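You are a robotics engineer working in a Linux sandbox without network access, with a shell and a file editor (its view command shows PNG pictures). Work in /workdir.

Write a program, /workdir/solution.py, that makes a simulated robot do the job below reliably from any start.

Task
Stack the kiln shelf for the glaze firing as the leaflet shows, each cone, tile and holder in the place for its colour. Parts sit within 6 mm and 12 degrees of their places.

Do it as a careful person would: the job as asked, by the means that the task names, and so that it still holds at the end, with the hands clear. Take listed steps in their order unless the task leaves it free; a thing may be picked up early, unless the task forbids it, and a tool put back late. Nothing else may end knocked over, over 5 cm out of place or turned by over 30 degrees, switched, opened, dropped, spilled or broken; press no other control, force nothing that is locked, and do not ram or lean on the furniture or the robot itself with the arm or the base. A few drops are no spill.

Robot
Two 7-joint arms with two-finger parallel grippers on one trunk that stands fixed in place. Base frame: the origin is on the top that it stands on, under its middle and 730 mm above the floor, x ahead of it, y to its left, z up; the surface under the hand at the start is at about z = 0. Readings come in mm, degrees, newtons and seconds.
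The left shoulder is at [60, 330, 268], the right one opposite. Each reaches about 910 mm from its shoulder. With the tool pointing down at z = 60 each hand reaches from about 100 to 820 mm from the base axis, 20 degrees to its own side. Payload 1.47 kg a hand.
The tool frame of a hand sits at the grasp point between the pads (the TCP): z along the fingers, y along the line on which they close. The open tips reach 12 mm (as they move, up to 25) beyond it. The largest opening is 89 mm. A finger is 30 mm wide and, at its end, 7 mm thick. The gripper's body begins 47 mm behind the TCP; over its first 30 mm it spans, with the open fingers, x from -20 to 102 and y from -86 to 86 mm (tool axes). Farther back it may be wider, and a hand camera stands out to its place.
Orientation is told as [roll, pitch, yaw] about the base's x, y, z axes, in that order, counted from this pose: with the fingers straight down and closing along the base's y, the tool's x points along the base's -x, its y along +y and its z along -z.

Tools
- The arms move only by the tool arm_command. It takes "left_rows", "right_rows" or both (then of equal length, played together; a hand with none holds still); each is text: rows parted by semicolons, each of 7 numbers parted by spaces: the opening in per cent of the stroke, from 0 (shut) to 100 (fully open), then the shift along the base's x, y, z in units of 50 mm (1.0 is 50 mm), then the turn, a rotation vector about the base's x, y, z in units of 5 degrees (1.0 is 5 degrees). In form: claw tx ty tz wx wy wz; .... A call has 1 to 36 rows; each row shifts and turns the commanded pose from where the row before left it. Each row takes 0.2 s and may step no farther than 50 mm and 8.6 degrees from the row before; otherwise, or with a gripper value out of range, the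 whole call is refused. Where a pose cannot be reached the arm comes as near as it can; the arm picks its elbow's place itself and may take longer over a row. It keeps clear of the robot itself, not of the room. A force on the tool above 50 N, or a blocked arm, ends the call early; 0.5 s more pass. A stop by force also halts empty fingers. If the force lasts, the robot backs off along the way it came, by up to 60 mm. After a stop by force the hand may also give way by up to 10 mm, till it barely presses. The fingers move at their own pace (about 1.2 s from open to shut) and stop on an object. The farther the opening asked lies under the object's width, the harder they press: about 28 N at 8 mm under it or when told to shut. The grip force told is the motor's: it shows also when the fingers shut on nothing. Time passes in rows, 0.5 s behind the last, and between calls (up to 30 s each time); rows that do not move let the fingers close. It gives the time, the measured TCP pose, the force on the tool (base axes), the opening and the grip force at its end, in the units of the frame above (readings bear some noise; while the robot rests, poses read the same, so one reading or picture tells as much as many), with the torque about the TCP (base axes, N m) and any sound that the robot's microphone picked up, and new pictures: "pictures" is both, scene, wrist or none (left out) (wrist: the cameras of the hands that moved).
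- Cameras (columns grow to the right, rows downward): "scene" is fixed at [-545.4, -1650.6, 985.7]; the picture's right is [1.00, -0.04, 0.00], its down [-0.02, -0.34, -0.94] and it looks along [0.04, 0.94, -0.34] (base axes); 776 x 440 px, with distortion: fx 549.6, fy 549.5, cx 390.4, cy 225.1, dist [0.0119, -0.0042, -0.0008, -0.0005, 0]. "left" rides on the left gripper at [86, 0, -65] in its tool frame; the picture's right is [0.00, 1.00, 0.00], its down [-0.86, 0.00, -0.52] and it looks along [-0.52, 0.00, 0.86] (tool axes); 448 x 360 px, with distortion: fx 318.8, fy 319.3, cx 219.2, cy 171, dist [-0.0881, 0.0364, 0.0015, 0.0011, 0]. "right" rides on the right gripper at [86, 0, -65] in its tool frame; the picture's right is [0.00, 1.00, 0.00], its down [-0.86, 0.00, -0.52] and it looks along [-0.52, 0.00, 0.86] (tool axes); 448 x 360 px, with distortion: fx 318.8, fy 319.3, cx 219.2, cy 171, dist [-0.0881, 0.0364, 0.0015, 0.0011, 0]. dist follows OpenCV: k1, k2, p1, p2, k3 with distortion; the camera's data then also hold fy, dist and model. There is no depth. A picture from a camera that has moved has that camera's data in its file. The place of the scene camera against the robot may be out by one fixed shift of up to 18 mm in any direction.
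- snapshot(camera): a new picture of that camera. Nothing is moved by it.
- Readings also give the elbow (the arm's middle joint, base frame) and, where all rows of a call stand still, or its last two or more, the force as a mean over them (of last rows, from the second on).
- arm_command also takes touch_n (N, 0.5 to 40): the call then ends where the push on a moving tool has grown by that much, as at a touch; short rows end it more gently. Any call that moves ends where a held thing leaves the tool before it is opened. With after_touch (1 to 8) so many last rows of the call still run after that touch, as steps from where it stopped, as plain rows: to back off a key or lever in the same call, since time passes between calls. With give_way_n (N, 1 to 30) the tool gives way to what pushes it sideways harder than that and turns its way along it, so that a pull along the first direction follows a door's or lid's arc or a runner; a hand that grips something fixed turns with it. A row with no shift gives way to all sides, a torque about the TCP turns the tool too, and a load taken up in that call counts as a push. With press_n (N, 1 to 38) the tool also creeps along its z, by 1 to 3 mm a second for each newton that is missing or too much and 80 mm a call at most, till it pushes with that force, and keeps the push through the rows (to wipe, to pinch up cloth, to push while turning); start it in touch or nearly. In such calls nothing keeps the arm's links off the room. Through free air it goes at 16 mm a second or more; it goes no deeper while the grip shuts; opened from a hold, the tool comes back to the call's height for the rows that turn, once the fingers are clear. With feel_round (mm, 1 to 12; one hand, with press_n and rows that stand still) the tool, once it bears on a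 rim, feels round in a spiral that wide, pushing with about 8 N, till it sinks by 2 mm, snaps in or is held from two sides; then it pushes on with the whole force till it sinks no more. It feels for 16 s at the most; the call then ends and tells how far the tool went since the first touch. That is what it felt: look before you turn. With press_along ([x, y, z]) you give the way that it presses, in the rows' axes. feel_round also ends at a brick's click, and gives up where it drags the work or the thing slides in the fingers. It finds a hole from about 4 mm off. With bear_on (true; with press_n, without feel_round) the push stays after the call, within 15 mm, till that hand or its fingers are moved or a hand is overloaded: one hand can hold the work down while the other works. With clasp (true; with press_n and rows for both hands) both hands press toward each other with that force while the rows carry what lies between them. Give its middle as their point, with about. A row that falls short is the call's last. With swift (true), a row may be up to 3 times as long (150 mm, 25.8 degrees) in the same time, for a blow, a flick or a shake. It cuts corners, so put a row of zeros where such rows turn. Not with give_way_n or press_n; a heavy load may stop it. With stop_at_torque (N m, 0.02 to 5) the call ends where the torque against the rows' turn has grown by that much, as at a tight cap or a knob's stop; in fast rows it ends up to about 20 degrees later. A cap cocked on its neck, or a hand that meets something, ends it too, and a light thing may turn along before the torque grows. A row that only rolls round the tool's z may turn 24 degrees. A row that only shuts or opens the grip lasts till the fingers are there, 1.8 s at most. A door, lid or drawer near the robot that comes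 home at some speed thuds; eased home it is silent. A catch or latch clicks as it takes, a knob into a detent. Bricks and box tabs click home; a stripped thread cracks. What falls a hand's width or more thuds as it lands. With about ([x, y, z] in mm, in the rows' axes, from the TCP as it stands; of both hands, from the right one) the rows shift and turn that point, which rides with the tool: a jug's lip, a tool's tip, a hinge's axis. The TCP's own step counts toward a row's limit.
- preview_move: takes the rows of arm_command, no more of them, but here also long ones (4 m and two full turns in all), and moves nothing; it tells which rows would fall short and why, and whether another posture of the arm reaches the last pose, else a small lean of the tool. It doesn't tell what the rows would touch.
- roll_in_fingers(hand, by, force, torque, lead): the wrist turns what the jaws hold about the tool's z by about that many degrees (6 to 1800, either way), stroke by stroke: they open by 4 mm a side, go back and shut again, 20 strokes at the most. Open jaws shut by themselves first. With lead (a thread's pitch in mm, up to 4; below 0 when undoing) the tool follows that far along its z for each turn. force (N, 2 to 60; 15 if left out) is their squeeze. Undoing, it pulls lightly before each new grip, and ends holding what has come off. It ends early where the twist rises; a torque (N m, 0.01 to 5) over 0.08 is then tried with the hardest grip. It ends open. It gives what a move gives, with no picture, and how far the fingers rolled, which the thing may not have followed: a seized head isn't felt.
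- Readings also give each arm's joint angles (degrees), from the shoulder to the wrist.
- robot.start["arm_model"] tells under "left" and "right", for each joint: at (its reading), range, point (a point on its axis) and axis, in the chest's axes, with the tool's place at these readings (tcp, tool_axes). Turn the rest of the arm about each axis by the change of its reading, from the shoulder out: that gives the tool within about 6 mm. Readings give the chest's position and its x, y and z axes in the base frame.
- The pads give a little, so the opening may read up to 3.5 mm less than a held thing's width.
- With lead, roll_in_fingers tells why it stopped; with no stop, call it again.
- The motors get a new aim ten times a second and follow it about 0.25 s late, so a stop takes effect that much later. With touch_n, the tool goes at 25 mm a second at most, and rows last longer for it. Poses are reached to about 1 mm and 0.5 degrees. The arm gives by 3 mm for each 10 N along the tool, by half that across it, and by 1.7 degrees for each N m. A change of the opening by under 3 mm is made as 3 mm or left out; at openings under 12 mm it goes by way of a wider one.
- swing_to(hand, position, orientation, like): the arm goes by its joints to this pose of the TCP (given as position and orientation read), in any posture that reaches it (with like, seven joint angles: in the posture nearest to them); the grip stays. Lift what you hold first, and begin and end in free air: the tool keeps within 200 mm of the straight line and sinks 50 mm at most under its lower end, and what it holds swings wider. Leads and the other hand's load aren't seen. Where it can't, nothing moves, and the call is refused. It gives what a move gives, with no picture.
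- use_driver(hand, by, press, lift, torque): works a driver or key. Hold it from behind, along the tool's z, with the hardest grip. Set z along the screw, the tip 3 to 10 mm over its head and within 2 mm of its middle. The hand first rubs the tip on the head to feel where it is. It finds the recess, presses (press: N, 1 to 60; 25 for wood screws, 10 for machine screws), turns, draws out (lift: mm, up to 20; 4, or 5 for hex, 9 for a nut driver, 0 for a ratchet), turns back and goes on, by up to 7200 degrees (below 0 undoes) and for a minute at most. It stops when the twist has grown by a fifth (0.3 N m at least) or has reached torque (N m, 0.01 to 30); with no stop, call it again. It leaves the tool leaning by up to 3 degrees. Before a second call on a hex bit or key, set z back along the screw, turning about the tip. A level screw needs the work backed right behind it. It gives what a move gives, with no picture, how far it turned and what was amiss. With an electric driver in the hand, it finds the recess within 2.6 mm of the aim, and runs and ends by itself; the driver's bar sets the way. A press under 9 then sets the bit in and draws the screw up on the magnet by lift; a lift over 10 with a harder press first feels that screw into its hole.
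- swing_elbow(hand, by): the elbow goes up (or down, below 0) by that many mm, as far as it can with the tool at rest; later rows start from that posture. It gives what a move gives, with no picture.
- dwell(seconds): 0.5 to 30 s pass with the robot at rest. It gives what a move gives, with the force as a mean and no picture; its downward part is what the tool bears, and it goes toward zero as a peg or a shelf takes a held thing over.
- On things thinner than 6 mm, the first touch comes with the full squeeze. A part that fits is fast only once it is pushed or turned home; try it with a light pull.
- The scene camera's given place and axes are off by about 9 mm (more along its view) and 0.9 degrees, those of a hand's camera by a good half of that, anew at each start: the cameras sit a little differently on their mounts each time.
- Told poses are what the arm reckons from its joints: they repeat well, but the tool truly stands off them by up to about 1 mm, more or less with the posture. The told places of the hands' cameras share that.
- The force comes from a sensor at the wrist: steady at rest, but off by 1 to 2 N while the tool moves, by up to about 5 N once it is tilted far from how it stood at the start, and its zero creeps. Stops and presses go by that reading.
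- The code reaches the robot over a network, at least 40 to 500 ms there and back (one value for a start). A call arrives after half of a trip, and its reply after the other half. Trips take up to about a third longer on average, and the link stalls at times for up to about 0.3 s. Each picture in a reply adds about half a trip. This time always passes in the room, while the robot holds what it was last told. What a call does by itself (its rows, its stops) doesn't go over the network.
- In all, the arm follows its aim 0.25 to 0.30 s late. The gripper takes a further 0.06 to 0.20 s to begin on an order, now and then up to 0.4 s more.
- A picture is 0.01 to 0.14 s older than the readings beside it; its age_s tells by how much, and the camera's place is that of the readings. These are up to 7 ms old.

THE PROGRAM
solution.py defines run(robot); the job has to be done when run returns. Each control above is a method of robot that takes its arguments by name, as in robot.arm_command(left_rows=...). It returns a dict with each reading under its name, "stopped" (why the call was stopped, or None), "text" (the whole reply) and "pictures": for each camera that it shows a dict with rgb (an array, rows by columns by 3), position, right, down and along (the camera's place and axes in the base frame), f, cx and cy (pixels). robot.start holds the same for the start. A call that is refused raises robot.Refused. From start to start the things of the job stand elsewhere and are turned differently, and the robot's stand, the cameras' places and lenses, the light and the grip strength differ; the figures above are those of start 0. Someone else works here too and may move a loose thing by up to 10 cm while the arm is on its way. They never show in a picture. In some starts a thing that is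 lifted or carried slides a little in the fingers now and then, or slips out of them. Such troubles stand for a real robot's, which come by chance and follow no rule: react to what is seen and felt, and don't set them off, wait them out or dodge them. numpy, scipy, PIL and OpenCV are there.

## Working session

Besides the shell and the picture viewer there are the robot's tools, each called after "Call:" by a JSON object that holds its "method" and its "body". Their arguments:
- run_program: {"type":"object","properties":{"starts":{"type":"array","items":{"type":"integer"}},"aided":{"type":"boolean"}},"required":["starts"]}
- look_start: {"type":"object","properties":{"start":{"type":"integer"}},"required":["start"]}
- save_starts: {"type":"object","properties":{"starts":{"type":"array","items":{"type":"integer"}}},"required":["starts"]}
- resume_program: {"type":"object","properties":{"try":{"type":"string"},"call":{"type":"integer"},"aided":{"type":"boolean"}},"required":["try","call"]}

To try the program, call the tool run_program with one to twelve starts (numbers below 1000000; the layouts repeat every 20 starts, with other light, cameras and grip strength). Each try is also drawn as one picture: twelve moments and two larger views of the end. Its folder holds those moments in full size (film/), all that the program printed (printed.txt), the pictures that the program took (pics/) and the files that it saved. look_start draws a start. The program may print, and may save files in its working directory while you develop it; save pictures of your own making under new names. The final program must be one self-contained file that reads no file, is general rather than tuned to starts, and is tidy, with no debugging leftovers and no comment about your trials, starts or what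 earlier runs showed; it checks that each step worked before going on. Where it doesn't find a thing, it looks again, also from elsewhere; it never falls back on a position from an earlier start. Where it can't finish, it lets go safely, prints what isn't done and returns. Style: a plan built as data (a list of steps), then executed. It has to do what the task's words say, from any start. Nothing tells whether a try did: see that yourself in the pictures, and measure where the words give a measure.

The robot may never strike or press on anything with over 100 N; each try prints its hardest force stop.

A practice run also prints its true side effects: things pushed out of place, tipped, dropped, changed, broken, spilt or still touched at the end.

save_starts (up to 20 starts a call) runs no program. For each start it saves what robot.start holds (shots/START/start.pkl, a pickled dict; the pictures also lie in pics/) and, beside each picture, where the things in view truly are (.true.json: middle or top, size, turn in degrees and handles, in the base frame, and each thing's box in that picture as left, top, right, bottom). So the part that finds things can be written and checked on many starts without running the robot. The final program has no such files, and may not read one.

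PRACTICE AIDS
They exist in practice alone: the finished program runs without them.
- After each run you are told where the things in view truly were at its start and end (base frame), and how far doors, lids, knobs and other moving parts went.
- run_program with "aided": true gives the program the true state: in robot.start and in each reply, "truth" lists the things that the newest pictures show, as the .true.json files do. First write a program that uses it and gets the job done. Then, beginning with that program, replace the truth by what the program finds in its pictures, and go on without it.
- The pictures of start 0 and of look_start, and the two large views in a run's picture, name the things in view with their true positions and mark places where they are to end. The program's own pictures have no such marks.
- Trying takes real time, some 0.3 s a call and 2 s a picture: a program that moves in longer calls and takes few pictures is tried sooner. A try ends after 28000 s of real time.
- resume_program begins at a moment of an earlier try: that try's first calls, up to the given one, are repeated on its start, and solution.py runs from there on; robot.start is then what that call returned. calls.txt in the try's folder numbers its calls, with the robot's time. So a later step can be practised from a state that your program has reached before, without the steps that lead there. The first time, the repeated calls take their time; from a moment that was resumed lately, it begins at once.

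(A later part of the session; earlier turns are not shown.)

```bash
cd /workdir && cat src/f_*.py src/g_*.py
```

```text
# ---------------------------------------------------------------- what stands where

RUNNER_TOP = 22.0


@dataclass(eq=False)
class Thing:
    kind: Kind
    pose: np.ndarray = None     # None while it is in a hand, or not found
    halo: float = 2.0           # the room that a hand leaves it
    last: np.ndarray = None     # where it was when it went missing

    @property
    def shape(self):
        return self.kind.shape

    @property
    def middle(self):
        return apply(self.pose, self.kind.middle)


@dataclass(eq=False)
class Place:
    """Where a part is to be put, in the axes of the thing that carries it."""
    base: Thing
    offset: np.ndarray
    sunk: float = 0.0           # how deep it goes into a socket or slot

    @property
    def pose(self):
        return self.base.pose @ self.offset

    def spins(self, kind):
        """The place in each turn in which a symmetric part fits it."""
        return [Place(self.base, self.offset @ upright(0, 0, 0, yaw), self.sunk) for yaw in np.arange(0, 360, kind.period)]


class Relief:
    """How high some things stand over the table, on a grid of a millimetre."""
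    CORNER, SIZE = np.array([-150, -750]), np.array([1000, 1500])

    def __init__(self, things):
        self.top = np.zeros(self.SIZE, np.float32)
        for thing in things:
            for solid in thing.shape.solids:
                self.add(solid, shifted(thing.pose, np.r_[-self.CORNER, 0]), thing.halo)

    def add(self, solid, frame, halo):
        corners, normals = apply(frame, solid.corners), solid.normals @ frame[:3, :3].T
        offsets = solid.offsets - normals @ frame[:3, 3] - halo * np.linalg.norm(normals[:, :2], axis=1)
        low, high = (np.clip(end, 0, self.SIZE).astype(int)
                     for end in (corners[:, :2].min(axis=0) - halo, corners[:, :2].max(axis=0) + halo + 2))
        window = np.s_[low[0]:high[0], low[1]:high[1]]
        cells, sides, up = np.dstack(np.mgrid[window]), ConvexHull(corners[:, :2]).equations, normals[:, 2] > 0.05
        inside = np.all(cells @ sides[:, :2].T + sides[:, 2] <= halo, axis=2)
        heights = (-(cells @ normals[up, :2].T + offsets[up]) / normals[up, 2]).min(axis=2).clip(None, corners[:, 2].max())
        self.top[window] = np.maximum(self.top[window], inside * heights)

    def widen(self, by, least=0.0):
        self.top = np.maximum(cv2.dilate(self.top, np.ones((2 * by + 1,) * 2)), least)
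        return self

    def under(self, points):
        cells = np.clip(np.rint(points[..., :2] - self.CORNER).astype(int), 0, self.SIZE - 1)
        return self.top[cells[..., 0], cells[..., 1]]

    def room(self, points):
        """How far the points, or each row of them, could sink; below 0 where they are too low."""
        return (points[..., 2] - self.under(points)).min(axis=-1)

    def passing(self, way, cloud, gap):
        """The poses of a way, so high that a body passes with a gap. Between its ends the way does not dip."""
        need = ndimage.maximum_filter1d([at[2, 3] + max(0.0, gap - self.room(apply(at, cloud))) for at in way], 3)
        heights = np.minimum(np.maximum.accumulate(need), np.maximum.accumulate(need[::-1])[::-1])
        return [raised(at, height - at[2, 3]) for at, height in zip(way, heights)]


def fixture(name, frame, halo, *solids):
    shape = Shape(1.0)
    shape.solids.extend(solids)
    return Thing(Kind(name, shape, ""), frame, halo)


class World:
    def __init__(self, shelf, shoulders):
        self.shelf = Thing(SHELF, shelf, 1.0)
        self.parts = [Thing(kind) for kind in (*HOLDERS.values(), SETTER, BAT, PROP, PROP, *TILES.values(), *CONES.values())]
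        ring = 62 * np.array([(np.cos(angle), np.sin(angle)) for angle in np.arange(12) * np.pi / 6])
        column = Solid(np.vstack([at_height(ring, 0), at_height(ring, 330)]))
        leaflet = Solid([(x, y, z) for x, z in ((178, -12), (372, 253), (372, -12)) for y in (20, 485)])
        self.fixtures = [self.shelf,
                         fixture("board", shelf, 1.0, block((-160, 160), (-320, 320), (-BOARD_TOP, 0))),
                         fixture("leaflet", shelf, 10.0, leaflet),
                         *(fixture("column", pose((x, y, 0)), 5.0, column) for x, y, _ in shoulders)]

    def add_racks(self):
        """The racks stay where the tiles first stood, and the runners where the bat first lay."""
        for part in self.standing():
            if part.kind in TILES.values():
                self.fixtures.append(fixture("rack", part.pose, 1.0, block((-25, 25), (-10, 10), (0, part.kind.sunk))))
            if part.kind is BAT and part.pose[2, 3] > BOARD_TOP + 5:
                self.fixtures.append(fixture("runners", part.pose, 1.0,
                                             *(block((-33, 33), (y - 10, y + 10), (-10, 0)) for y in (-55, 55))))

    def all(self, kind):
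        return [part for part in self.parts if part.kind is kind]

    def standing(self, *but):
        return [part for part in self.parts if part.pose is not None and part not in but]

    def relief(self, *but):
        return Relief(self.fixtures + self.standing(*but))

    def in_the_way(self, kind, at, *but):
        """The parts that lie on a part of this kind, or in its place; the highest first."""
        cloud = apply(at, kind.shape.cloud)
        found = [part for part in self.standing(*but)
                 if Relief([Thing(part.kind, part.pose, -2.0)]).room(cloud) < -4 - kind.sunk * (part.kind is SETTER)]
        return sorted(found, key=lambda part: -part.middle[2])

    def neighbours(self, part):
        """The parts that stand up near one, the nearest first."""
        apart = {other: np.linalg.norm(apply(other.pose, other.shape.cloud)[:, :2] - part.middle[:2], axis=1).min()
                 for other in self.standing(part) if other.kind.span(other.pose)[1] > part.middle[2]}
        return sorted((other for other in apart if apart[other] < 70 + part.kind.radius), key=apart.get)

    def levels(self, part, floor):
        """The heights at which a part may lie within a grid, the likeliest first."""
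        heights, cells = np.unique(self.relief(part).under(floor.xy).round(), return_counts=True)
        wide = [heights[k] for k in np.argsort(-cells) if cells[k] * floor.step ** 2 > 2500 and heights[k] < 100]
        return list(dict.fromkeys([RUNNER_TOP] * (part.kind is BAT) + [BOARD_TOP] + wide))

    def bears(self, part, at):
        """Whether a part at this pose would rest on something, and stick in nothing."""
        cloud = apply(at, part.shape.cloud)
        below = [Thing(thing.kind, thing.pose, -1.0) for thing in self.fixtures + self.standing(part)
                 if thing.kind.span(thing.pose)[0] < cloud[:, 2].mean()]
        room = cloud[:, 2] - Relief(below).under(cloud)
        return (room.min() < 6 + (RUNNER_TOP - BOARD_TOP) * (part.kind is BAT) and np.mean(room < -4 - part.kind.sunk) < 0.2
                and all(np.linalg.norm(apply(at, part.kind.middle) - other.middle) > 12 for other in self.standing(part)))

    def search(self, part, views, floor, spread, *groups):
        """The pose in which the views show a part within a grid, lying about as in one of some groups of rests; or None."""
        kind, others, results = part.kind, self.standing(part), []
        for rests, level in itertools.product(groups, self.levels(part, floor)):
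            results += [(score, at) for rest in rests for score, at in locate(kind, raised(rest, level), views, floor, spread, others)
                        if score > LIKELY and self.bears(part, at)]
            if any(score > SURE for score, _ in results):
                break
        if not results:
            return None
        _, at = max(results, key=lambda result: result[0])
        views = nearest_views(views, apply(at, kind.middle), others)
        return self.settled(part, self.likeliest(part, at, views, spread), views)

    def likeliest(self, part, at, views, spread):
        """Of the poses that look alike, that which the views show best and which is nearest to the last known."""
        kind, others = part.kind, self.standing(part)
        last = pose(at[:3, 3], self.shelf.pose[:3, :3]) if part.last is None else part.last
        poses = [at] + [fit(kind, at @ move, views, spread, (3, 2), others) for move in kind.alike if tilt_of(at @ move) < 135]
        return max(poses, key=lambda at: agreement(kind, at, views, others) - angle_between(at, last) / 1000
                   - np.linalg.norm((at - last)[:2, 3]) / 1500)

    def settled(self, part, at, views):
        """A pose that is nearly flat on what lies under it is made so, if the views agree."""
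        kind, others, flat = part.kind, self.standing(part), part.kind.levelled(at)
        floors = np.unique(self.relief(part).under(apply(flat, kind.shape.cloud)))
        gaps = np.r_[floors, floors[floors > BOARD_TOP + 1] - kind.sunk if tilt_of(flat) < 1 else ()] - kind.span(flat)[0]
        gap = gaps[np.abs(gaps).argmin()]
        flat = fit(kind, raised(flat, gap), views, LEVEL, (4, 3, 2), others)
        near = abs(gap) < 4 and angle_between(at, flat) < 9
        return flat if near and agreement(kind, flat, views, others) > agreement(kind, at, views, others) - 0.12 else at

    def free_places(self, part, rotations):
        """Places on the board, with room round them, where a part can be put for a while in one of these turns."""
        relief, floor = self.relief(part), Floor(self.shelf.middle - (170, 330, 0), self.shelf.middle + (170, 330, 0), 4.0)
        heights = relief.under(floor.xy)
        support = ndimage.distance_transform_edt(np.abs(heights - BOARD_TOP) < 1, floor.step)
        room = ndimage.distance_transform_edt(heights < BOARD_TOP + 15, floor.step)
        score = (support > 20) * (200 + support.clip(0, 45) + room.clip(0, 90) - 0.25 * (300 - floor.xy[..., 0]).clip(0)
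                                  - 0.1 * np.linalg.norm(floor.xy - part.middle[:2], axis=2))
        relief.widen(6)
        for rotation, cell in itertools.product(rotations, floor.peaks(score, 4, 80)):
            at = pose(np.r_[floor.xy[cell], 0], rotation) @ pose(-part.kind.middle)
            at = raised(at, BOARD_TOP - part.kind.span(at)[0])
            under = relief.under(apply(at, part.shape.cloud))
            if under.max() < BOARD_TOP + 1 and np.mean(under > BOARD_TOP - 1) > 0.8:
                yield Place(self.shelf, inverse(self.shelf.pose) @ at)


# ---------------------------------------------------------------- choosing a grip

PLAYS = (10.0, 7.0, 4.0)        # gaps between the pads and a part, before it is taken and after it is let go
LEAST_ROOM, GOOD_ROOM = 1.0, 2.5


@dataclass(eq=False)
class Stance:
    """One turn of the tool on a hold, and the spots at which the TCP can then be; all in the part's axes."""
    hold: Hold
    axes: np.ndarray
    spots: np.ndarray
    pinches: np.ndarray         # for each spot, the middle of what the pads cover
    costs: np.ndarray

    def tips(self):
        """For each spot, points round the finger tips, both shut and a little open."""
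        width = self.hold.width
        rim = [(x, side * y, tip_reach(opening)) for x in (-PAD_WIDE / 2, 0, PAD_WIDE / 2) for side in (-1, 1)
               for opening, y in ((width, width / 2), (width, width / 2 + 7), (width + 2 * PLAYS[-1], width / 2 + PLAYS[-1] + 7))]
        return self.spots[:, None] + np.array(rim) @ self.axes.T


@functools.lru_cache(maxsize=None)
def stances(shape, holds):
    """All ways in which the shut jaws can sit on a part. Those that cover much of it, near its middle, cost least."""
    found = []
    for hold, lean in itertools.product(holds, range(0, 360, 15)):
        along = turn(hold.across, lean) @ np.roll(hold.across, 1)
        axes = np.column_stack([np.cross(hold.across, along), hold.across, along])
        middle = np.add(hold.low, hold.high) / 2
        face = np.array(list(itertools.product(*(np.arange(low + 0.5, high) if high > low else [low]
                                                 for low, high in zip(hold.low, hold.high)))))
        x, _, z = ((face - middle) @ axes).T
        deepest = min(z.max() + 10, ((shape.corners - middle) @ along).min() - PALM - 3 + tip_reach(hold.width))
        aside, depth = np.array(list(itertools.product(range(-18, 19, 2), np.arange(z.min() + 1, deepest)))).reshape(-1, 2).T
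        covered = (np.abs(x - aside[:, None]) < PAD_WIDE / 2) & (np.abs(z - depth[:, None] + PAD_LONG / 2) < PAD_LONG / 2)
        keep = covered.sum(axis=1) >= hold.least_area
        covered, aside, depth = covered[keep], aside[keep], depth[keep]
        area = covered.sum(axis=1)
        pinches = covered @ face / area[:, None]
        spots = middle + np.outer(aside, axes[:, 0]) + np.outer(depth - tip_reach(hold.width), along)
        costs = (hold.cost + 300 / area + np.abs(aside) / 20 + (depth - z.max()).clip(0) / 10
                 + np.linalg.norm((pinches - middle)[:, :2], axis=1) / 3)
        order = np.argsort(costs)
        found += [Stance(hold, axes * (side, side, 1), spots[order], pinches[order], costs[order]) for side in (1, -1)]
    return found


@dataclass(eq=False)
class Grip:
    """A way to take a part and bring it to a place."""
    arm: Arm
    part: Thing
    place: Place
    hold: Hold
    frame: np.ndarray           # the tool in the part's axes
    pinch: np.ndarray
    taking: float               # the opening before it is taken
    leaving: float              # the opening after it is let go
    cost: float


def way_up(tool):
    """The direction nearest to straight up that runs along the pads."""
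    return unit(Z - tool[2, 1] * tool[:3, 1])


def widest_opening(relief, tool, width):
    """The widest opening with which the hand has room at a pose; None if there is none."""
    openings = (min(STROKE, width + 2 * play) for play in PLAYS)
    return next((opening for opening in openings if relief.room(apply(tool, hand_cloud(opening))) >= LEAST_ROOM), None)


def clear_spot(relief, stance, ends, index):
    """The first of these spots at which the whole hand has room at both ends."""
    width = stance.hold.width
    cloud = np.vstack([hand_cloud(width), hand_cloud(width + 2 * PLAYS[-1])])
    while len(index):
        first, cloud_in_part = index[0], apply(pose(stance.spots[index[0]], stance.axes), cloud)
        lacks = [LEAST_ROOM - relief.room(apply(end, cloud_in_part)) for end in ends]
        if max(lacks) <= 0:
            return first
        for end, lack in zip(ends, lacks):
            index = index[(stance.spots[index] - stance.spots[first]) @ end[2, :3] >= lack]
    return None


def grips(relief, arms, part, place, shunned=()):
    """The grips that are clear of other things both where the part is and at the place; the best first."""
    options = []
    for stance, spun in itertools.product(stances(part.shape, part.kind.holds), place.spins(part.kind)):
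        ends = part.pose, spun.pose
        downs = [-end[2, :3] @ stance.axes for end in ends]
        if any(down[2] < -0.05 or abs(down[1]) > 0.55 for down in downs):
            continue
        room = np.min([relief.room(apply(end, stance.tips)) for end in ends], axis=0)
        costs = stance.costs + (GOOD_ROOM - room).clip(0)
        index = np.flatnonzero(room >= LEAST_ROOM)
        index = index[np.argsort(costs[index], kind="stable")]
        for arm in arms if len(index) else ():
            tools = [end @ pose(stance.spots[index[0]], stance.axes) for end in ends]
            cost = costs[index[0]] + sum(arm.strain(tool) for tool in tools)
            cost += 12 * sum(other is arm and distance(tool, tools[0]) < 25 and angle_between(tool, tools[0]) < 25
                             for other, tool in shunned)
            if cost < HOPELESS:
                options.append((cost, arm, stance, spun, index))
    for cost, arm, stance, spun, index in sorted(options, key=lambda option: option[0]):
        spot = clear_spot(relief, stance, (part.pose, spun.pose), index)
        if spot is not None:
            frame = pose(stance.spots[spot], stance.axes)
            openings = [widest_opening(relief, end @ frame, stance.hold.width) for end in (part.pose, spun.pose)]
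            yield Grip(arm, part, spun, stance.hold, frame, stance.pinches[spot], *openings, cost)


# ---------------------------------------------------------------- getting about and looking

LOOSE = (20, 20, 20, 2, 2, 20)
NUDGED = (1.5, 1.5, 0.01, 0.01, 0.01, 2)
SHELF_LOOKS = ((20, 15, 280), (90, 5, 270), (160, 20, 270), (225, 0, 270))      # yaw to the hand's side, pitch, distance
SIDE_LOOKS = ((0, 240, 180, 15, 370), (0, 240, 90, 25, 370), (30, 250, 50, 5, 350))     # x and y from the shelf first


class Lookout:
    """Moves the empty hands, and keeps track of what stands where by their cameras."""

    def __init__(self, robot):
        self.arms = [Arm(robot, name) for name in SIDES]
        self.world = None
        self.rounds = itertools.count()

    def way(self, arm, goal):
        """Poses for an empty hand, over all that is known and over any part that is not found yet."""
        relief, cloud = self.world.relief() if self.world else Relief(()), hand_cloud(STROKE)
        goal = raised(goal, max(0.0, 8 - relief.room(apply(goal, cloud))))
        return relief.widen(25, 85).passing([arm.aim] + arm.route([goal], 36, 8), cloud[::3], 20) + [goal]

    def park(self, arm):
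        """Takes an arm out of the way, and undoes the twist that its elbow gathers along straight lines."""
        rest = pose((300, 450 * arm.side, 330), tool_axes(150 * arm.side))
        if distance(arm.tool, rest) > 20:
            arm.move(*self.way(arm, rest))
            if arm.tool[2, 3] > 240 and (distance(arm.tool, rest) > 20 or abs(arm.joints[2]) + abs(arm.joints[4]) > 25):
                arm.swing(rest)

    def park_all(self, but=None):
        for arm in sorted(self.arms, key=lambda arm: arm.tool[2, 3]):
            if arm is not but:
                self.park(arm)

    def look_from(self, arm, tool):
        self.park_all(but=arm)
        arm.move(*self.way(arm, tool), opening=STROKE, picture=True)
        return arm.view()

    def views_of(self, point, away, count, pitch=8):
        """Views of a point from several sides, by whichever hand gets there; from new sides each time."""
        views, turn_by = [], wrap(17 * next(self.rounds), 60)
        for arm in sorted(self.arms, key=lambda arm: abs(np.linalg.norm((point - arm.shoulder)[:2]) - 360)):
            if len(views) < count:
                self.park_all()
            for winding in np.array((135, 50, 225, 305, 180, 95)) + turn_by:
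                tool = camera_pose(point, away, arm.bearing(pose(point)) + arm.side * winding, pitch)
                if len(views) < count and arm.strain(tool) < HOPELESS and arm.can_reach(tool):
                    views.append(self.look_from(arm, tool))
        return views

    def glances(self, arm, point):
        """Two views of a point by a hand that is near it."""
        winding = np.clip(arm.winding(arm.aim), 60, 300)
        return [self.look_from(arm, camera_pose(point, 240, arm.bearing(pose(point)) + arm.side * each, 8))
                for each in (winding, winding + np.copysign(90, 170 - winding))]

    def shelf_in(self, view, floor):
        fits = [fit(SHELF_MARKS, at, [view], LOOSE, (6, 4, 2, 2))
                for at in search_by_top(SHELF_MARKS, pose(BOARD_TOP * Z), [view], floor, 2)]
        return max((at for at in fits if agreement(SHELF_MARKS, at, [view]) > SURE),
                   key=lambda at: agreement(SHELF_MARKS, at, [view]), default=None)

    def survey(self):
        """Finds the shelf, learns how the cameras sit, and finds the parts."""
        left, right = self.arms
        for arm, y in ((left, 0), (right, 0), (left, 200), (right, -200)):
            view = self.look_from(arm, camera_pose((330, y, 24), 470, 90 * arm.side, 25))
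            rough = self.shelf_in(view, Floor((100, -450), (650, 450), 3.0))
            if rough is not None:
                break
        else:
            raise Trouble("the shelf is not to be seen")
        middle, views, shelves = np.r_[rough[:2, 3], BOARD_TOP + SHELF_THICK], [], []
        for arm in self.arms:
            own = [self.look_from(arm, camera_pose(middle, away, yaw * arm.side, pitch)) for yaw, pitch, away in SHELF_LOOKS]
            sightings = [(view, self.shelf_in(view, Floor(middle - 140, middle + 140, 2.5))) for view in own]
            sightings = [(view, at) for view, at in sightings if at is not None]
            if len(sightings) < 2:
                raise Trouble(f"the {arm.name} camera does not show the shelf's marks")
            own += [self.look_from(arm, camera_pose(middle + (x, y * arm.side, 0), away, yaw * arm.side, pitch))
                    for x, y, yaw, pitch, away in SIDE_LOOKS]
            shelves.append(calibrate(arm.camera, own, sightings))
            views += own
        x, y = np.mean([shelf[:2, 3] for shelf in shelves], axis=0)
        self.world = World(upright(x, y, BOARD_TOP, np.mean([yaw_of(shelf) for shelf in shelves])),
                           [arm.shoulder for arm in self.arms])
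        for part in self.world.parts:
            spread = TIPPED if part.kind in HOLDERS.values() else LEVEL
            part.pose = self.world.search(part, views, Floor(middle - (260, 420, 0), middle + (260, 420, 0), 2.5),
                                          spread, part.kind.rests[:1])
        self.world.add_racks()

    def find(self, part):
        """Looks for a part round where it last was, and then all over the table. Gives the views."""
        part.last, part.pose, views = part.last if part.pose is None else part.pose, None, []
        if part.last is not None:
            near = apply(part.last, part.kind.middle) * (1, 1, 0.7)
            views = self.views_of(near, 290, 4)
            part.pose = self.world.search(part, views, Floor(near - 150, near + 150, 1.5),
                                          TIPPED, part.kind.rests, part.kind.leanings)
        if part.pose is None:
            middle = self.world.shelf.middle
            views += [view for y in (260, 0, -260) for view in self.views_of(middle + y * Y, 380, 3)]
            part.pose = self.world.search(part, views, Floor(middle - (300, 480, 0), middle + (300, 480, 0), 2.0),
                                          TIPPED, part.kind.rests)
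        if part.pose is None:
            raise Trouble(f"the {part.kind.name} is not to be seen")
        return views

    def confirm(self, part, views, spread=LEVEL, least=LIKELY, unseen=0.0):
        """Whether the views show the part about where it is thought to be; if so, its pose is made exact."""
        score, at = refit(part.kind, part.pose, views, self.world.standing(part), spread)
        if score is not None and score >= least:
            part.pose = at
        return (unseen if score is None else score) >= least

    def follow_shelf(self, views):
        """The shelf lies loose. If it has been pushed, what stands on it is taken to have gone along."""
        shelf, before, parts = self.world.shelf, self.world.shelf.pose, self.world.standing()
        if agreement(SHELF, before, views, parts, 1.0) < FAIR:
            views = self.views_of(shelf.middle, 340, 4)
            results = locate(SHELF, pose(BOARD_TOP * Z), views, Floor(shelf.middle - 240, shelf.middle + 240, 2.5), LEVEL, parts)
            results.append((max(LIKELY, agreement(SHELF, before, views, parts)) + 0.1, before))
            _, shelf.pose = max(results, key=lambda result: result[0] - angle_between(result[1], before) / 200)
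            for part in parts:
                if np.abs(apply(inverse(before), part.middle)[:2]).max() < 95:
                    part.pose = shelf.pose @ inverse(before) @ part.pose

    def review(self, views, *but):
        """Checks the things that these views show, and looks again for those that are not as thought."""
        self.follow_shelf(views)
        for part in self.world.standing(*but):
            if not self.confirm(part, views, NUDGED, DOUBTFUL, unseen=1.0):
                self.find(part)
```

```bash
cd /workdir && cat src/h_*.py src/i_*.py
```

```text
# ---------------------------------------------------------------- taking, carrying and putting down

CARRY_GAP = 20.0                # how high a part is carried over what lies under its way
LEG = 8                         # poses of a way between two looks at the load
SQUEEZE = 8.0                   # how far under a part's width the jaws are asked to shut
PROBES = ((0, 0, 0), (0, 0, 0), (2, 2, 0), (-2, -2, 0))     # where the feeling for a socket begins, try by try


def vantage(tool, kind):
    """A pose over a grip from which the camera has the whole part in sight."""
    return shifted(tool, (50 + kind.radius) * way_up(tool) + 0.3 * kind.radius * tool[:3, 0] * (1, 1, 0))


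def squared(part_in_tool, grip):
    """A part's pose in the tool's axes once the jaws have centred it and turned it square to them."""
    across = part_in_tool[:3, :3] @ grip.hold.across
    square = Rotation.align_vectors([np.sign(across[1]) * Y], [across])[0].as_matrix()
    at = turned(part_in_tool, square, grip.pinch)
    return shifted(at, -apply(at, grip.pinch)[1] * Y)


def fit_in_jaws(kind, at, pinch, view, blockers, height_known):
    """Refits a held part, which may have slid down between the pads and swung about them.

    Gives the agreement, the pose and whether it has slid. Edges across the picture count most, as a slide moves those.
    """
    across, down = view.tool[:3, 1], -way_up(view.tool)
    pads = pose(pinch, np.column_stack([np.cross(across, down), across, down]))

    def fitted(swung, sunk, spread):
        start = pads @ pose(rotation=turn(Y, swung)) @ pose(sunk * Z) @ inverse(pads) @ at
        moved = fit(kind.shaded, start, [view], spread, (4, 3, 2), blockers, pivot=pads)
        seen = trace(view, kind.shaded, moved, 2, blockers)
        weights = seen.lengths * (0.15 + np.abs(seen.normals[:, 1])) if seen else np.zeros(1)
        return (weights @ seen.met(kind) / (weights.sum() + 2) if seen else 0.0), moved

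    score, near = fitted(0, 0, (0.7, 0.5, 0.3, 0.2, 0.8, 0.2))
    if score < SURE:
        slides = [fitted(swung, sunk, (0.7, 0.5, 0.3 if height_known else 3, 0.2, 3, 0.2))
                  for swung in (0, -8, 8, -16, 16, -24, 24) for sunk in ((0,) if height_known else range(0, 31, 4))]
        far_score, far = max(slides, key=lambda slide: slide[0] - angle_between(slide[1], at) / 100)
        if far_score - angle_between(far, at) / 100 > max(score + 0.1, LIKELY):
            return far_score, far, True
    return score, near, False


class Worker(Lookout):
    """Brings parts to places."""

    def __init__(self, robot):
        super().__init__(robot)
        self.shunned = []       # arms and tool poses with which a try went wrong
        self.to_clear = []      # parts that are to be put on a free place, the last first

    # ---- choosing what to do

    def reaches(self, grip):
        start, end, kind = grip.part.pose @ grip.frame, grip.place.pose @ grip.frame, grip.part.kind
        return grip.arm.can_reach(vantage(start, kind), start, raised(start, 40), raised(end, 60), end, raised(end, 90))

    def grips_aside(self, part, relief):
        """Grips that bring a part to a free place, standing or at least no farther from that than it is."""
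        lying = [rest for rest in part.kind.rests[1:] if tilt_of(rest) < tilt_of(part.pose) - 45]
        lying += [part.kind.levelled(part.pose)] * int(tilt_of(part.pose) > 45)
        stops = self.world.free_places(part, [turn(Z, yaw) @ at[:3, :3] for at in [pose()] + lying for yaw in range(0, 360, 45)])
        options = [grip for stop in stops for grip in itertools.islice(grips(relief, self.arms, part, stop, self.shunned), 2)]
        return sorted(options, key=lambda grip: grip.cost + tilt_of(grip.place.pose) / 3)

    def routes(self, part, place, moves, relief):
        """Chains of so many grips that bring a part to a place by way of free ones; the better ones first."""
        if moves == 1:
            return ([grip] for grip in grips(relief, self.arms, part, place, self.shunned))
        firsts = self.grips_aside(part, relief)[:None if moves == 2 else 12]
        chains = ([first] + rest for first in firsts
                  for rest in itertools.islice(self.routes(Thing(part.kind, first.place.pose), place, moves - 1, relief), 2))
        return sorted(chains if moves == 2 else itertools.islice(chains, 8), key=lambda chain: sum(grip.cost for grip in chain))

    def first_in_reach(self, chains):
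        reaches = functools.lru_cache(maxsize=None)(self.reaches)
        return next((chain[0] for chain in itertools.islice(chains, 30) if all(map(reaches, chain))), None)

    def grip_to_clear(self):
        """A grip that puts the next part aside, or first what lies on it or keeps the hand from it."""
        while True:
            part = self.to_clear[-1]
            others = self.world.in_the_way(part.kind, part.pose, part)
            grip = not others and self.first_in_reach([grip] for grip in self.grips_aside(part, self.world.relief(part)))
            if grip:
                return grip
            others = [other for other in others or self.world.neighbours(part) if other not in self.to_clear]
            if not others:
                self.to_clear.clear()
                raise Trouble(f"no hand gets at the {part.kind.name}")
            self.to_clear.append(others[0])

    def next_grip(self, parts, place):
        """A grip that brings one of these parts toward a place, or makes way for that."""
        world, part = self.world, parts[0]
        hindering = world.in_the_way(part.kind, part.pose, part) + world.in_the_way(part.kind, place.pose, part)
        if not self.to_clear:
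            for moves, each in itertools.product(() if hindering else (1, 2, 3), parts):
                grip = self.first_in_reach(self.routes(each, place, moves, world.relief(each)))
                if grip:
                    return grip
            self.to_clear.append((hindering or parts)[0])
        return self.grip_to_clear()

    def advance(self, parts, place):
        """Makes one move toward having one of these parts at a place. Gives the part that was moved."""
        self.park_all()
        grip = self.next_grip(parts, place)
        arm, part = grip.arm, grip.part
        self.shunned.append((arm, part.pose @ grip.frame))
        self.reach_for(grip)
        self.take(grip)
        self.carry(arm, grip.place)
        self.put(arm, grip.place)
        self.shunned.pop()
        self.to_clear = [other for other in self.to_clear if other is not part]
        views = self.glances(arm, part.middle)
        if not self.confirm(part, views):
            self.find(part)
        self.review(views, part)
        return part

    # ---- taking

    def reach_for(self, grip):
        """Brings the open jaws round the part, and checks on the way that it still is where it was."""
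        arm, part, planned = grip.arm, grip.part, grip.part.pose
        view = self.look_from(arm, vantage(planned @ grip.frame, part.kind))
        if not self.confirm(part, [view]):
            self.lose(part, "is not where it was")
        if distance(part.pose, planned) > 5 or angle_between(part.pose, planned) > 6:
            raise Trouble(f"the {part.kind.name} has been shifted")
        low, high = part.kind.span(part.pose)
        thin, tool = high - low < 8, part.pose @ grip.frame
        arm.move(opening=grip.taking)
        arm.go(shifted(tool, (high - low + 12) * way_up(tool)))
        arm.move(raised(tool, 3 * thin), step=5, touch_n=3, picture=True)
        views, others, kind = [arm.view()], self.world.standing(part), part.kind.shaded
        at = fit(kind, part.pose, views, (1.5, 1.5, 0.5, 0.3, 0.3, 2), (4, 2, 2), others)
        if distance(arm.tool, tool) > 3 + 3 * thin or agreement(kind, at, views, others, 1.0) < DOUBTFUL or distance(at, part.pose) > 4:
            self.lose(part, "is not between the fingers")
        if thin and arm.move(raised(tool, -4), step=1, touch_n=3):
            arm.go(raised(arm.aim, 0.5 - tool[2, 2] * (tip_reach(grip.hold.width) - tip_reach(grip.taking))))

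    def lose(self, part, why):
        part.last, part.pose = part.pose, None
        raise Trouble(f"the {part.kind.name} {why}")

    def take(self, grip):
        arm, part = grip.arm, grip.part
        arm.move(opening=max(0.0, grip.hold.width - SQUEEZE))
        if not arm.holds(grip.hold.width):
            arm.move(opening=grip.taking)
            self.lose(part, "is not in the jaws as it should be")
        arm.seat = arm.load_at = squared(inverse(arm.tool) @ part.pose, grip)
        arm.grip, part.pose = grip, None
        arm.go(raised(arm.aim, CARRY_GAP), step=5, picture=True)
        self.see_load(arm)

    def see_load(self, arm, height_known=False):
        """Checks that the part is still held, and finds how it sits in the fingers. Gives whether it has slid."""
        grip, view, kind = arm.grip, arm.view(), arm.grip.part.kind
        if not arm.holds(grip.hold.width):
            raise Trouble(f"the {kind.name} has left the fingers")
        score, seen, slid = fit_in_jaws(kind, view.tool @ arm.seat, apply(view.tool @ inverse(grip.frame), grip.pinch),
                                        view, self.world.standing(), height_known)
        if score < DOUBTFUL:
            raise Trouble(f"the {kind.name} does not sit in the fingers as it did")
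        arm.load_at = inverse(view.tool) @ seen
        if slid:
            arm.seat = arm.load_at
        if angle_between(arm.load_at, inverse(grip.frame)) > 12:
            raise Trouble(f"the {kind.name} has swung round in the fingers")
        return slid

    # ---- carrying

    def low_way(self, arm, place, gap):
        """Tool poses that take the load to over a place. The way stays low, and goes round things where that is not far."""
        start, end, part = arm.aim, place.pose @ inverse(arm.load_at), arm.grip.part
        cloud = thinned(np.vstack([apply(arm.load_at, part.shape.cloud), hand_cloud(arm.grip.hold.width)]), 8)
        relief, direct, ways = self.world.relief().widen(12), distance(start, end), []
        bends = Floor(self.world.shelf.middle - (175, 300, 0), self.world.shelf.middle + (176, 301, 0), 50).xy.reshape(-1, 2)
        for bend in [end[:2, 3], *bends]:
            corners = np.array([start[:2, 3], bend, end[:2, 3]])
            along = np.r_[0, np.cumsum(np.linalg.norm(np.diff(corners, axis=0), axis=1) + 1e-3)]
            if along[-1] < 1.4 * direct + 30:
                line = [start] + arm.route([end], 14 * (direct + 1e-3) / along[-1], 5)
                xs, ys = (np.interp(np.linspace(0, along[-1], len(line)), along, values) for values in corners.T)
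                way = relief.passing([pose((x, y, 0), at[:3, :3]) for x, y, at in zip(xs, ys, line)], cloud, gap)
                height = np.mean([at[2, 3] for at in way]) - min(start[2, 3], end[2, 3])
                ways.append((along[-1] * height / 20 + 15 * max(arm.strain(at) for at in way[::4]), way))
        for _, way in sorted(ways, key=lambda each: each[0])[:8]:
            if arm.can_reach(*way[:-1:4], way[-1], end):
                return way + [raised(end, place.sunk + gap)]
        raise Trouble(f"the {arm.name} arm cannot carry the {part.kind.name} there")

    def carry_along(self, arm, way):
        """Follows a way leg by leg, with a look at the load after each. Gives whether it neither touched nor slid."""
        for leg in np.array_split(way, np.ceil(len(way) / LEG)):
            touched = arm.move(*leg, step=16, swivel=6, touch_n=3, picture=True)
            if touched:
                arm.go(raised(arm.aim, 8), step=4, picture=True)
            if self.see_load(arm) or touched:
                return False
        return True

    def carry(self, arm, place):
        for tries in range(5):
            if self.carry_along(arm, self.low_way(arm, place, CARRY_GAP + 5 * tries)):
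                return
        raise Trouble(f"the {arm.grip.part.kind.name} keeps catching on something")

    # ---- putting down

    def line_up(self, arm, place, probe):
        """Brings the load to just over its place by what the camera shows. Gives whether it touched on the way."""
        for tries in range(5):
            self.see_load(arm)
            if place.sunk:
                others = self.world.standing(place.base) + [Thing(arm.grip.part.kind, arm.load, 1.0)]
                place.base.pose = fit(place.base.kind, place.base.pose, [arm.view()], (2, 2, 0.1, 0.01, 0.01, 1), (5, 3, 2, 2), others)
            if self.world.relief().room(apply(place.pose @ inverse(arm.load_at), hand_cloud(arm.grip.hold.width))) < -4:
                raise Trouble(f"the {arm.grip.part.kind.name} has slid too far in the fingers")
            aim = raised(place.pose @ pose(probe), place.sunk + 4)
            if distance(arm.load, aim) < 1 + tries and angle_between(arm.load, aim) < 1.2 + tries / 2:
                return False
            if arm.move(aim @ inverse(arm.load_at), step=3, swivel=2, touch_n=3, picture=True):
                return True
        raise Trouble(f"the {arm.name} arm cannot line the {arm.grip.part.kind.name} up")

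    def put(self, arm, place):
        """Lowers the load till it touches, and lets go once it sits right. A socket is felt for round about."""
        name = arm.grip.part.kind.name
        for tries, probe in enumerate(PROBES if place.sunk else np.zeros((3, 3))):
            if not (self.line_up(arm, place, probe)
                    or arm.move(raised(arm.aim, -place.sunk - 14), step=1.2, touch_n=2.5, picture=True)):
                raise Trouble(f"the {name} found nothing to stand on")
            touched = arm.load[2, 3]
            if place.sunk and touched - place.pose[2, 3] > 3:
                arm.move(raised(arm.aim, -place.sunk - 3), step=1.2, touch_n=3, picture=True)
                if touched - arm.load[2, 3] < 3:
                    arm.feel_round()
            short = arm.load[2, 3] - place.pose[2, 3]
            if place.sunk and (short < 0.5 * place.sunk or touched - arm.load[2, 3] > 0.6 * place.sunk):
                return self.let_go(arm, place.pose)
            if short > place.sunk + 1.5 or not place.sunk:
                self.see_load(arm)
                if abs(arm.load[2, 3] - place.pose[2, 3] - place.sunk) > 6:
                    raise Trouble(f"the {name} touches at the wrong height")
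                arm.seat = arm.load_at = inverse(arm.tool) @ raised(arm.load, place.pose[2, 3] + place.sunk - arm.load[2, 3])
                self.see_load(arm, height_known=True)
            if not place.sunk and (tries == 2 or distance(arm.load, place.pose) < 2 and angle_between(arm.load, place.pose) < 4):
                return self.let_go(arm, pose(arm.load[:3, 3], place.pose[:3, :3]))
            arm.go(raised(arm.aim, 4), step=3, picture=True)
        raise Trouble(f"the {name} does not go into its socket")

    def let_go(self, arm, at):
        grip, arm.grip = arm.grip, None
        grip.part.pose = at
        arm.move(opening=grip.leaving)
        self.withdraw(arm)

    def withdraw(self, arm):
        """Lifts an empty hand till it can open wide."""
        need = 12 - self.world.relief().widen(4, 60).room(apply(arm.aim, np.vstack([hand_cloud(STROKE), hand_cloud(20)])))
        if need > 0:
            arm.move(shifted(arm.aim, need * way_up(arm.aim)), step=12)

    # ---- when something went wrong

    def put_away(self, arm):
        """Takes the load, well clear of things, to over a free place, if the hand reaches one."""
        grip, relief, kind = arm.grip, self.world.relief(), arm.grip.part.kind
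        turns = [turn(Z, yaw) @ at[:3, :3] for yaw in (0, 45, -45, 90, -90) for at in (kind.levelled(arm.load), grip.place.pose)]
        free = (place for place in self.world.free_places(Thing(kind, arm.load), turns)
                if relief.room(apply(place.pose @ inverse(arm.load_at), hand_cloud(grip.leaving))) > -1)
        for place in itertools.islice(free, 4):
            with contextlib.suppress(Trouble):
                if arm.pinches:
                    return arm.go(*self.low_way(arm, place, 2 * CARRY_GAP), step=16, swivel=6, touch_n=4)

    def free_hands(self):
        """Leaves both hands empty and lifted. What was in one is set down gently, and counts as missing."""
        for arm in self.arms:
            if arm.grip:
                arm.move()
                if arm.holds(arm.grip.hold.width):
                    self.put_away(arm)
                with contextlib.suppress(Trouble):
                    if arm.pinches:
                        arm.move(raised(arm.aim, -arm.grip.part.kind.span(arm.load)[0]), step=2, touch_n=2.5)
                grip, arm.grip = arm.grip, None
                grip.part.last = arm.load
                arm.move(opening=grip.leaving)
            self.withdraw(arm)

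    def find_missing(self):
        for part in self.world.parts:
            if part.pose is None:
                self.review(self.find(part), part)


# ---------------------------------------------------------------- the leaflet's steps


@dataclass(eq=False)
class Step:
    """Bring a part of this kind to a spot, given in the axes of the shelf or of the setter."""
    words: str
    kind: Kind
    base: Kind
    spot: tuple

    def place(self, world):
        if self.base is SHELF:
            return Place(world.shelf, pose(self.spot))
        return Place(world.all(self.base)[0], pose(self.spot - self.kind.sunk * Z), self.kind.sunk)

    def miss(self, world, part):
        """How far a part is from this step's place, as a share of what the task allows."""
        place = self.place(world)
        if part.kind is not self.kind or part.pose is None or place.base.pose is None:
            return np.inf
        goal = min((spun.pose for spun in place.spins(self.kind)), key=lambda at: angle_between(at, part.pose))
        middle, *corners = np.linalg.norm(apply(part.pose - goal, [self.kind.middle, *self.kind.shape.corners]), axis=1)
        return max(middle / 6, angle_between(part.pose, goal) / 12, max(corners) / 9)

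    def done(self, world, within=0.8):
        return any(self.miss(world, part) < within for part in world.parts)


BAT_UNDERSIDE = SHELF_THICK + PROP_HEIGHT
PLAN = [
    Step("stand the right prop on its mark", PROP, SHELF, (BRIDGE_X, -PROP_Y, SHELF_THICK)),
    Step("stand the left prop on its mark", PROP, SHELF, (BRIDGE_X, PROP_Y, SHELF_THICK)),
    Step("set the blue holder between the props", HOLDERS["blue"], SHELF, (BRIDGE_X, 0, SHELF_THICK)),
    Step("lay the bat on the props", BAT, SHELF, (BRIDGE_X, 0, BAT_UNDERSIDE)),
    Step("set the green holder on the bat", HOLDERS["green"], SHELF, (BRIDGE_X, 0, BAT_UNDERSIDE + BAT_THICK)),
    Step("put the setter on its mark", SETTER, SHELF, (SETTER_X, 0, SHELF_THICK)),
    *(Step(f"stand the {colour} cone in its socket", CONES[colour], SETTER, (0, SOCKET_Y[colour], SETTER_HEIGHT))
      for colour in ("yellow", "pink", "white")),
    *(Step(f"stand the {colour} tile in its slot", TILES[colour], SETTER, (0, SLOT_Y[colour], SETTER_HEIGHT))
      for colour in ("blue", "green")),
]
MOST_TURNS, MOST_MOVES, MOST_TROUBLES_IN_A_ROW = 50, 8, 8


def open_steps(world):
    return [step for step in PLAN if world is None or not step.done(world)]


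def carry_out(worker, step):
    """Works on a step till its part sits well within what is allowed, or has been moved three times."""
    world, moves = worker.world, 0
    for _ in range(MOST_MOVES):
        place = step.place(world)
        spare = [part for part in world.all(step.kind) if all(other.miss(world, part) > 1 for other in PLAN if other is not step)]
        moves += worker.advance(sorted(spare, key=lambda part: distance(part.pose, place.pose)), place) in spare
        if moves == 3 or step.done(world, 0.55) or any(PLAN.index(other) < PLAN.index(step) for other in open_steps(world)):
            return


def take_turn(worker):
    """Does what is due next. Gives whether a last look round has shown the whole job done."""
    if worker.world is None:
        worker.survey()
    worker.free_hands()
    worker.find_missing()
    steps = open_steps(worker.world)
    if steps:
        carry_out(worker, steps[0])
        return False
    worker.review(worker.views_of(worker.world.shelf.middle + 40 * Z, 300, 4, pitch=-10))
    return not open_steps(worker.world)


def run(robot):
    worker, troubles = Worker(robot), 0
    for _ in range(MOST_TURNS):
        try:
            if take_turn(worker):
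                break
            troubles = 0
        except (Trouble, robot.Refused) as trouble:
            print(f"Trouble: {trouble}")
            troubles += 1
            if troubles == MOST_TROUBLES_IN_A_ROW:
                break
    with contextlib.suppress(Trouble, robot.Refused):
        if worker.world:
            worker.free_hands()
        worker.park_all()
    for step in open_steps(worker.world):
        print(f"Not done: {step.words}")
    if not open_steps(worker.world):
        print("The shelf is stacked.")
```

```bash
cd /workdir && cat rl.py t_plan.py ed.py an.sh; sed -n 1,200p runs/025_start1019/dev.txt | cut -c1-220 | sed -n 40,90p
```

```text
import glob,pickle,time,sys
import numpy as np
np.set_printoptions(suppress=True,precision=2,linewidth=200)
exec(''.join(open(f).read() for f in sorted(glob.glob('/workdir/src/[a-i]_*.py'))))
from PIL import Image
KINDS={k.name:k for k in [SHELF,PROP,BAT,SETTER,*HOLDERS.values(),*CONES.values(),*TILES.values()]}
def kind_of(n):
    for w, k in (('prop', PROP), ('bat', BAT), ('setter', SETTER), ('shelf', SHELF)):
        if w in n: return k
    for D, k in ((HOLDERS, 'holder'), (CONES, 'cone'), (TILES, 'tile')):
        if k in n: return ([v for c, v in D.items() if c in n] + [None])[0]
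def true_pose(t):
    k=kind_of(t['name']); return upright(*t['centre'],t['yaw']+90)@pose(-k.middle)
class Run:
    def __init__(s,R):
        s.start,s.L=pickle.load(open(f'/workdir/runs/{R}/log.pkl','rb'))
        c,s.E=pickle.load(open(f'/workdir/runs/{R}/est.pkl','rb'))
        s.cams={h:Camera(*v) for h,v in c.items()}
    def view(s,i):
        while not s.L[i-1][2].get('pictures'): i-=1
        r=s.L[i-1][2]; h=list(r['pictures'])[0]; ro,p,y=r[h+'_orientation']
        v=View(r['pictures'][h],s.cams[h],pose(r[h+'_position'],tool_axes(y,p,ro)),r[h+'_gripper_width']); v.truth=r.get('truth',[]); v.i=i
        return v
    def est(s,i): return [(KINDS[n],p) for j,n,p in s.E if j==i]
def true(v,kind): return [true_pose(t) for t in v.truth if kind_of(t['name']) is kind]
def draw(view,items,k=2,blockers=()):
    im=cv2.resize(view.rgb.astype('u1'),None,fx=k,fy=k,interpolation=cv2.INTER_CUBIC)
    for kind,at in items:
        t=trace(view,kind,at,2,blockers)
        if t is None: continue
        for p,f,o in zip(t.pixels,t.found,t.offsets):
            cv2.circle(im,tuple(int(round(v)) for v in (p+.5)*k-.5),1,(0,255,0) if f and abs(o)<kind.slack*t.zoom else (255,0,0),-1)
    cv2.putText(im,str(view.i),(3,14),0,0.5,(255,0,255),1)
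    return im
def montage(ims,cols,out='pics/a.png'):
    ims=list(ims)
    while len(ims)%cols: ims.append(ims[0]*0)
    Image.fromarray(np.vstack([np.hstack(ims[i:i+cols]) for i in range(0,len(ims),cols)])).save(out)
if __name__=='__main__':
    R=Run(sys.argv[1])
    montage([draw(R.view(int(i)),R.est(int(i)),float(sys.argv[3])) for i in sys.argv[4:]],int(sys.argv[2]))
from rl import *
class Fake:
    Refused=KeyError
    def __init__(s,start): s.start=start; s.n=0
    def preview_move(s,**k): s.n+=1; return {'text':''}
def make(R):
    st,L=pickle.load(open(f'runs/{R}/log.pkl','rb'))
    w=Worker(Fake(st)); T={}
    for n,k,r in L[:17]:
        for t in r.get('truth',[]): T[(t['name'],tuple(t['centre']))]=t
    T=list(T.values())
    sh=[true_pose(t) for t in T if kind_of(t['name']) is SHELF][0]
    w.world=World(sh,[a.shoulder for a in w.arms])
    for p in w.world.parts:
        t=[t for t in T if kind_of(t['name']) is p.kind][0]; T.remove(t); p.pose=true_pose(t)
    w.world.add_racks(); return w
def show(g,t):
    if g is None: print('  none',round(time.time()-t,1)); return
    a, b = g.part.pose @ g.frame, g.place.pose @ g.frame
    tip=apply(g.frame,[0,0,tip_reach(g.hold.width)])
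    print(f'{g.part.kind.name:13}', g.arm.name, 'w', g.hold.width, 'yaw', round(heading(a)[0]), round(heading(b)[0]), 'lean', *(round(np.copysign(180 - tilt_of(t), t[2, 0])) for t in (a, b)),'tip',tip.round(1), 'to', g.place.pose[:3, 3].round(),round(tilt_of(g.place.pose)), 'open', g.taking, g.leaving, 'cost', round(g.cost, 1), 's',round(time.time()-t,1))
def do(w,step,way=False):
    for _ in range(4):
        if step.done(w.world): return
        t=time.time(); place=step.place(w.world)
        spare=[p for p in w.world.all(step.kind) if all(o.miss(w.world,p)>1 for o in PLAN if o is not step)]
        g=next(filter(None,w.choices(sorted(spare,key=lambda p:distance(p.pose,place.pose)),place)),None); show(g,t)
        if g is None: spare[0].pose=place.pose; return
        if way:
            t=time.time(); g.arm.aim=g.part.pose@g.frame; g.arm.reply=dict(g.arm.reply); g.arm.reply[g.arm.name+'_joint angles']=[0]*6+[g.arm.winding(g.arm.aim)-180]
            W=w.low_way(g.arm,g.part,g.hold,inverse(g.frame),g.place)
            print('      ',len(W),[(a@inverse(g.frame))[:3,3].round().astype(int).tolist() for a in W[::max(1,len(W)//6)]],round(time.time()-t,1))
        g.part.pose=g.place.pose
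if __name__=='__main__':
    w=make(sys.argv[1])
    for step in PLAN: do(w,step,len(sys.argv)>2)
def sub(f,a,b,n=1):
    import glob
    f=glob.glob(f'/workdir/src/{f}_*.py')[0] if len(f)==1 else f
    s=open(f).read(); assert s.count(a)>=1,(f,a); open(f,'w').write(s.replace(a,b) if n==0 else s.replace(a,b,n))
def cut(f,a,b,new):
    import glob
    f=glob.glob(f'/workdir/src/{f}_*.py')[0] if len(f)==1 else f
    s=open(f).read(); i=s.index(a); j=s.index(b,i+1) if b else len(s); open(f,'w').write(s[:i]+new+s[j:])
#!/bin/bash
# an.sh RUNNO : the notable lines of each try
for d in runs/$1_*; do echo "== $d"; awk '
/ search / && ($1=="[19]"||$1=="[18]"||$1=="[20]"||$1=="[17]") { if ($0 ~ /None/) print; next }
/GRIP/ { k=$3" "$4; if ($3=="prop"||$3=="bat"||$3=="setter") k=$3; n[k]++; if ($0 !~ /lean 0 0/ || n[k]>1+(k=="prop")) print; next }
/  load / { next } /let go/ { next } /confirm .* True/ {next} /feel .*sank/ {next} /review .* True/ {next}
{ print }' $d/dev.txt | sed 's/np.float64//; s/the commanded pose is now the measured one//' | cut -c1-200; done
[82]   load 0.88 w 56.1 [-0.5 -0.2 -0.6] 0.2 err [0.3 0.2 0.1] -0.5 tilt 0/0
[82]   load 0.88 w 56.1 [-0.5 -0.2 -0.6] 0.2 err [0.3 0.2 0.1] -0.5 tilt 0/0
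[83]   load 0.88 w 56.1 [-0.6 -0.6 -0.6] 0.2 err [ 1.2  0.9 -0.7] -0.5 tilt 0/0
[84]   load 0.86 w 56.1 [-0.5 -0.3 -0.6] 0.4 err [ 0.2  0.8 -0.5] -0.5 tilt 0/0
[84]   load 0.86 w 56.1 [-0.5 -0.4 -0.5] 0.5 err [ 0.2  0.8 -0.6] -0.5 tilt 0/0
[84]   let go [0. 0. 0.]
[88]   confirm prop True 0.76 err [ 0.3  1.  -0.6] -0.5 tilt 0/0
[88]   load shelf 0.82 err [0.5 1.  0. ] 0.1 tilt 0/0
[90] GRIP blue holder right w 60 yaw 81 -90 lean 0 0 to [363.  26.  24.] open 80.0 80.0 cost 0.4 cpu 20
[91]   confirm blue holder True 0.82 err [1.2 1.5 0.2] -0.1 tilt 0/0
[96]   load 0.85 w 59.2 [-0.3 -0.4 -1.1] 0.0 err [0.5 0.9 0.4] -0.2 tilt 0/0
[97] INJECTED DROP at row 3
[98] Trouble: the right arm stopped: the held thing left the tool (injected)
[113] search blue holder (np.float64(0.87), [407.0, -172.0, 32.0], -169, 0) err [1.3 0.9 0.2] -0.0 tilt 0/0
[113]   load shelf 0.83 err [0.5 1.  0. ] 0.1 tilt 0/0
[115] GRIP blue holder right w 60 yaw 101 -90 lean 0 0 to [363.  26.  24.] open 80.0 80.0 cost 0.4 cpu 31
[116]   confirm blue holder True 0.82 err [1.2 2.  0.2] -0.0 tilt 0/0
[121]   load 0.79 w 59.2 [ 0.4 -0.6 -0.5] -0.3 err [0.9 1.7 0.6] 0.3 tilt 0/0
[123]   load 0.84 w 59.2 [ 0.5 -0.7 -0.2] -0.1 err [0.4 1.3 0.3] -0.0 tilt 0/0
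[124]   load 0.8 w 59.2 [ 0.6 -0.8 -0.4] -0.1 err [ 0.1  1.1 -0. ] -0.1 tilt 0/0
[125]   load 0.83 w 59.2 [ 0.9 -0.7 -0.2] -0.2 err [-0.2  0.7  0. ] 0.6 tilt 0/0
[126]   load 0.79 w 59.2 [ 1.1 -0.4 -0.2] -0.1 err [-0.4 -0.5 -0.1] 0.2 tilt 1/1
[127]   load 0.75 w 59.2 [ 0.8 -0.2 -0.3] -0.2 err [ 1.  -0.2  0.5] 0.2 tilt 0/0
[127]   load 0.75 w 59.2 [ 0.8 -0.2 -0.3] -0.2 err [ 1.  -0.2  0.5] 0.2 tilt 0/0
[128]   load 0.74 w 59.2 [ 0.9 -0.3 -0.3] -0.2 err [ 0.4 -0.8  0.1] 0.2 tilt 0/0
[129]   load 0.77 w 59.2 [ 0.7 -0.1 -0.3] -0.2 err [ 0.4 -0.7 -0.2] 0.2 tilt 0/0
[129]   load 0.75 w 59.2 [ 0.8 -0.1 -0.2] -0.2 err [ 0.4 -0.7 -0.3] 0.1 tilt 0/0
[129]   let go [0. 0. 0.]
[133]   confirm blue holder True 0.84 err [0.5 0.5 0.7] 0.0 tilt 0/0
[133]   load shelf 0.83 err [0.5 1.  0. ] 0.1 tilt 0/0
[136] GRIP bat left w 58 yaw -90 90 lean 0 0 to [363.  26.  79.] open 78.0 78.0 cost 1.1 cpu 32
[137]   confirm bat True 0.92 err [ 0.1  1.4 -0. ] -0.0 tilt 0/0
[142]   load 0.83 w 58.1 [-0.2 -0.2  0.5] -0.3 err [-0.4  1.2 -0.4] -0.2 tilt 0/0
[144]   load 0.85 w 58.1 [-0.1 -0.8  0.6] -0.4 err [-0.2  1.6 -0.3] -0.2 tilt 0/0
[144] INJECTED DROP at row 5
[145] Trouble: the left arm stopped: the held thing left the tool (injected)
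[157] search bat (np.float64(0.81), [374.0, 224.0, 21.0], 118, 4) err [ 0.5  0.7 -1. ] -0.0 tilt 4/4
[157]   load shelf 0.85 err [0.5 1.  0. ] 0.1 tilt 0/0
[159] GRIP prop left w 56 yaw 91 90 lean 0 0 to [433. 144.  12.] open 76.0 76.0 cost 0.4 cpu 39
[160]   confirm prop True 0.74 err [ 0.4  0.3 -0.6] -0.4 tilt 0/0
[165]   load 0.88 w 56.1 [-0.2 -0.6  0.1] 0.3 err [0.6 0.9 0.2] -0.5 tilt 0/0
[167]   load 0.77 w 56.1 [-0.  -0.6  0.3] 0.1 err [ 0.4 -0.  -0.2] 0.0 tilt 0/0
[167]   load 0.77 w 56.1 [-0.  -0.6  0.3] 0.1 err [ 0.4 -0.  -0.2] 0.0 tilt 0/0
[168]   load 0.84 w 56.1 [-0.1 -0.3  0.2] 0.2 err [0.2 0.7 0.1] 0.0 tilt 0/0
[169]   load 0.79 w 56.1 [-0.4 -0.5  0.1] 0.5 err [ 0.8  0.5 -0.5] -0.0 tilt 0/0
[169]   load 0.83 w 56.1 [-0.6 -0.6  0.2] 0.6 err [ 0.9  0.7 -0.6] -0.0 tilt 0/0
[169]   let go [0. 0. 0.]
[173]   confirm prop True 0.71 err [ 0.7  0.9 -0.6] -0.2 tilt 0/0
[173]   load shelf 0.8 err [0.5 1.  0. ] 0.1 tilt 0/0
[176] GRIP prop left w 56 yaw -90 -90 lean 0 0 to [433. 144.  12.] open 76.0 76.0 cost 0.4 cpu 45
[177]   confirm prop True 0.71 err [ 0.   0.8 -0.6] 0.1 tilt 0/0
```

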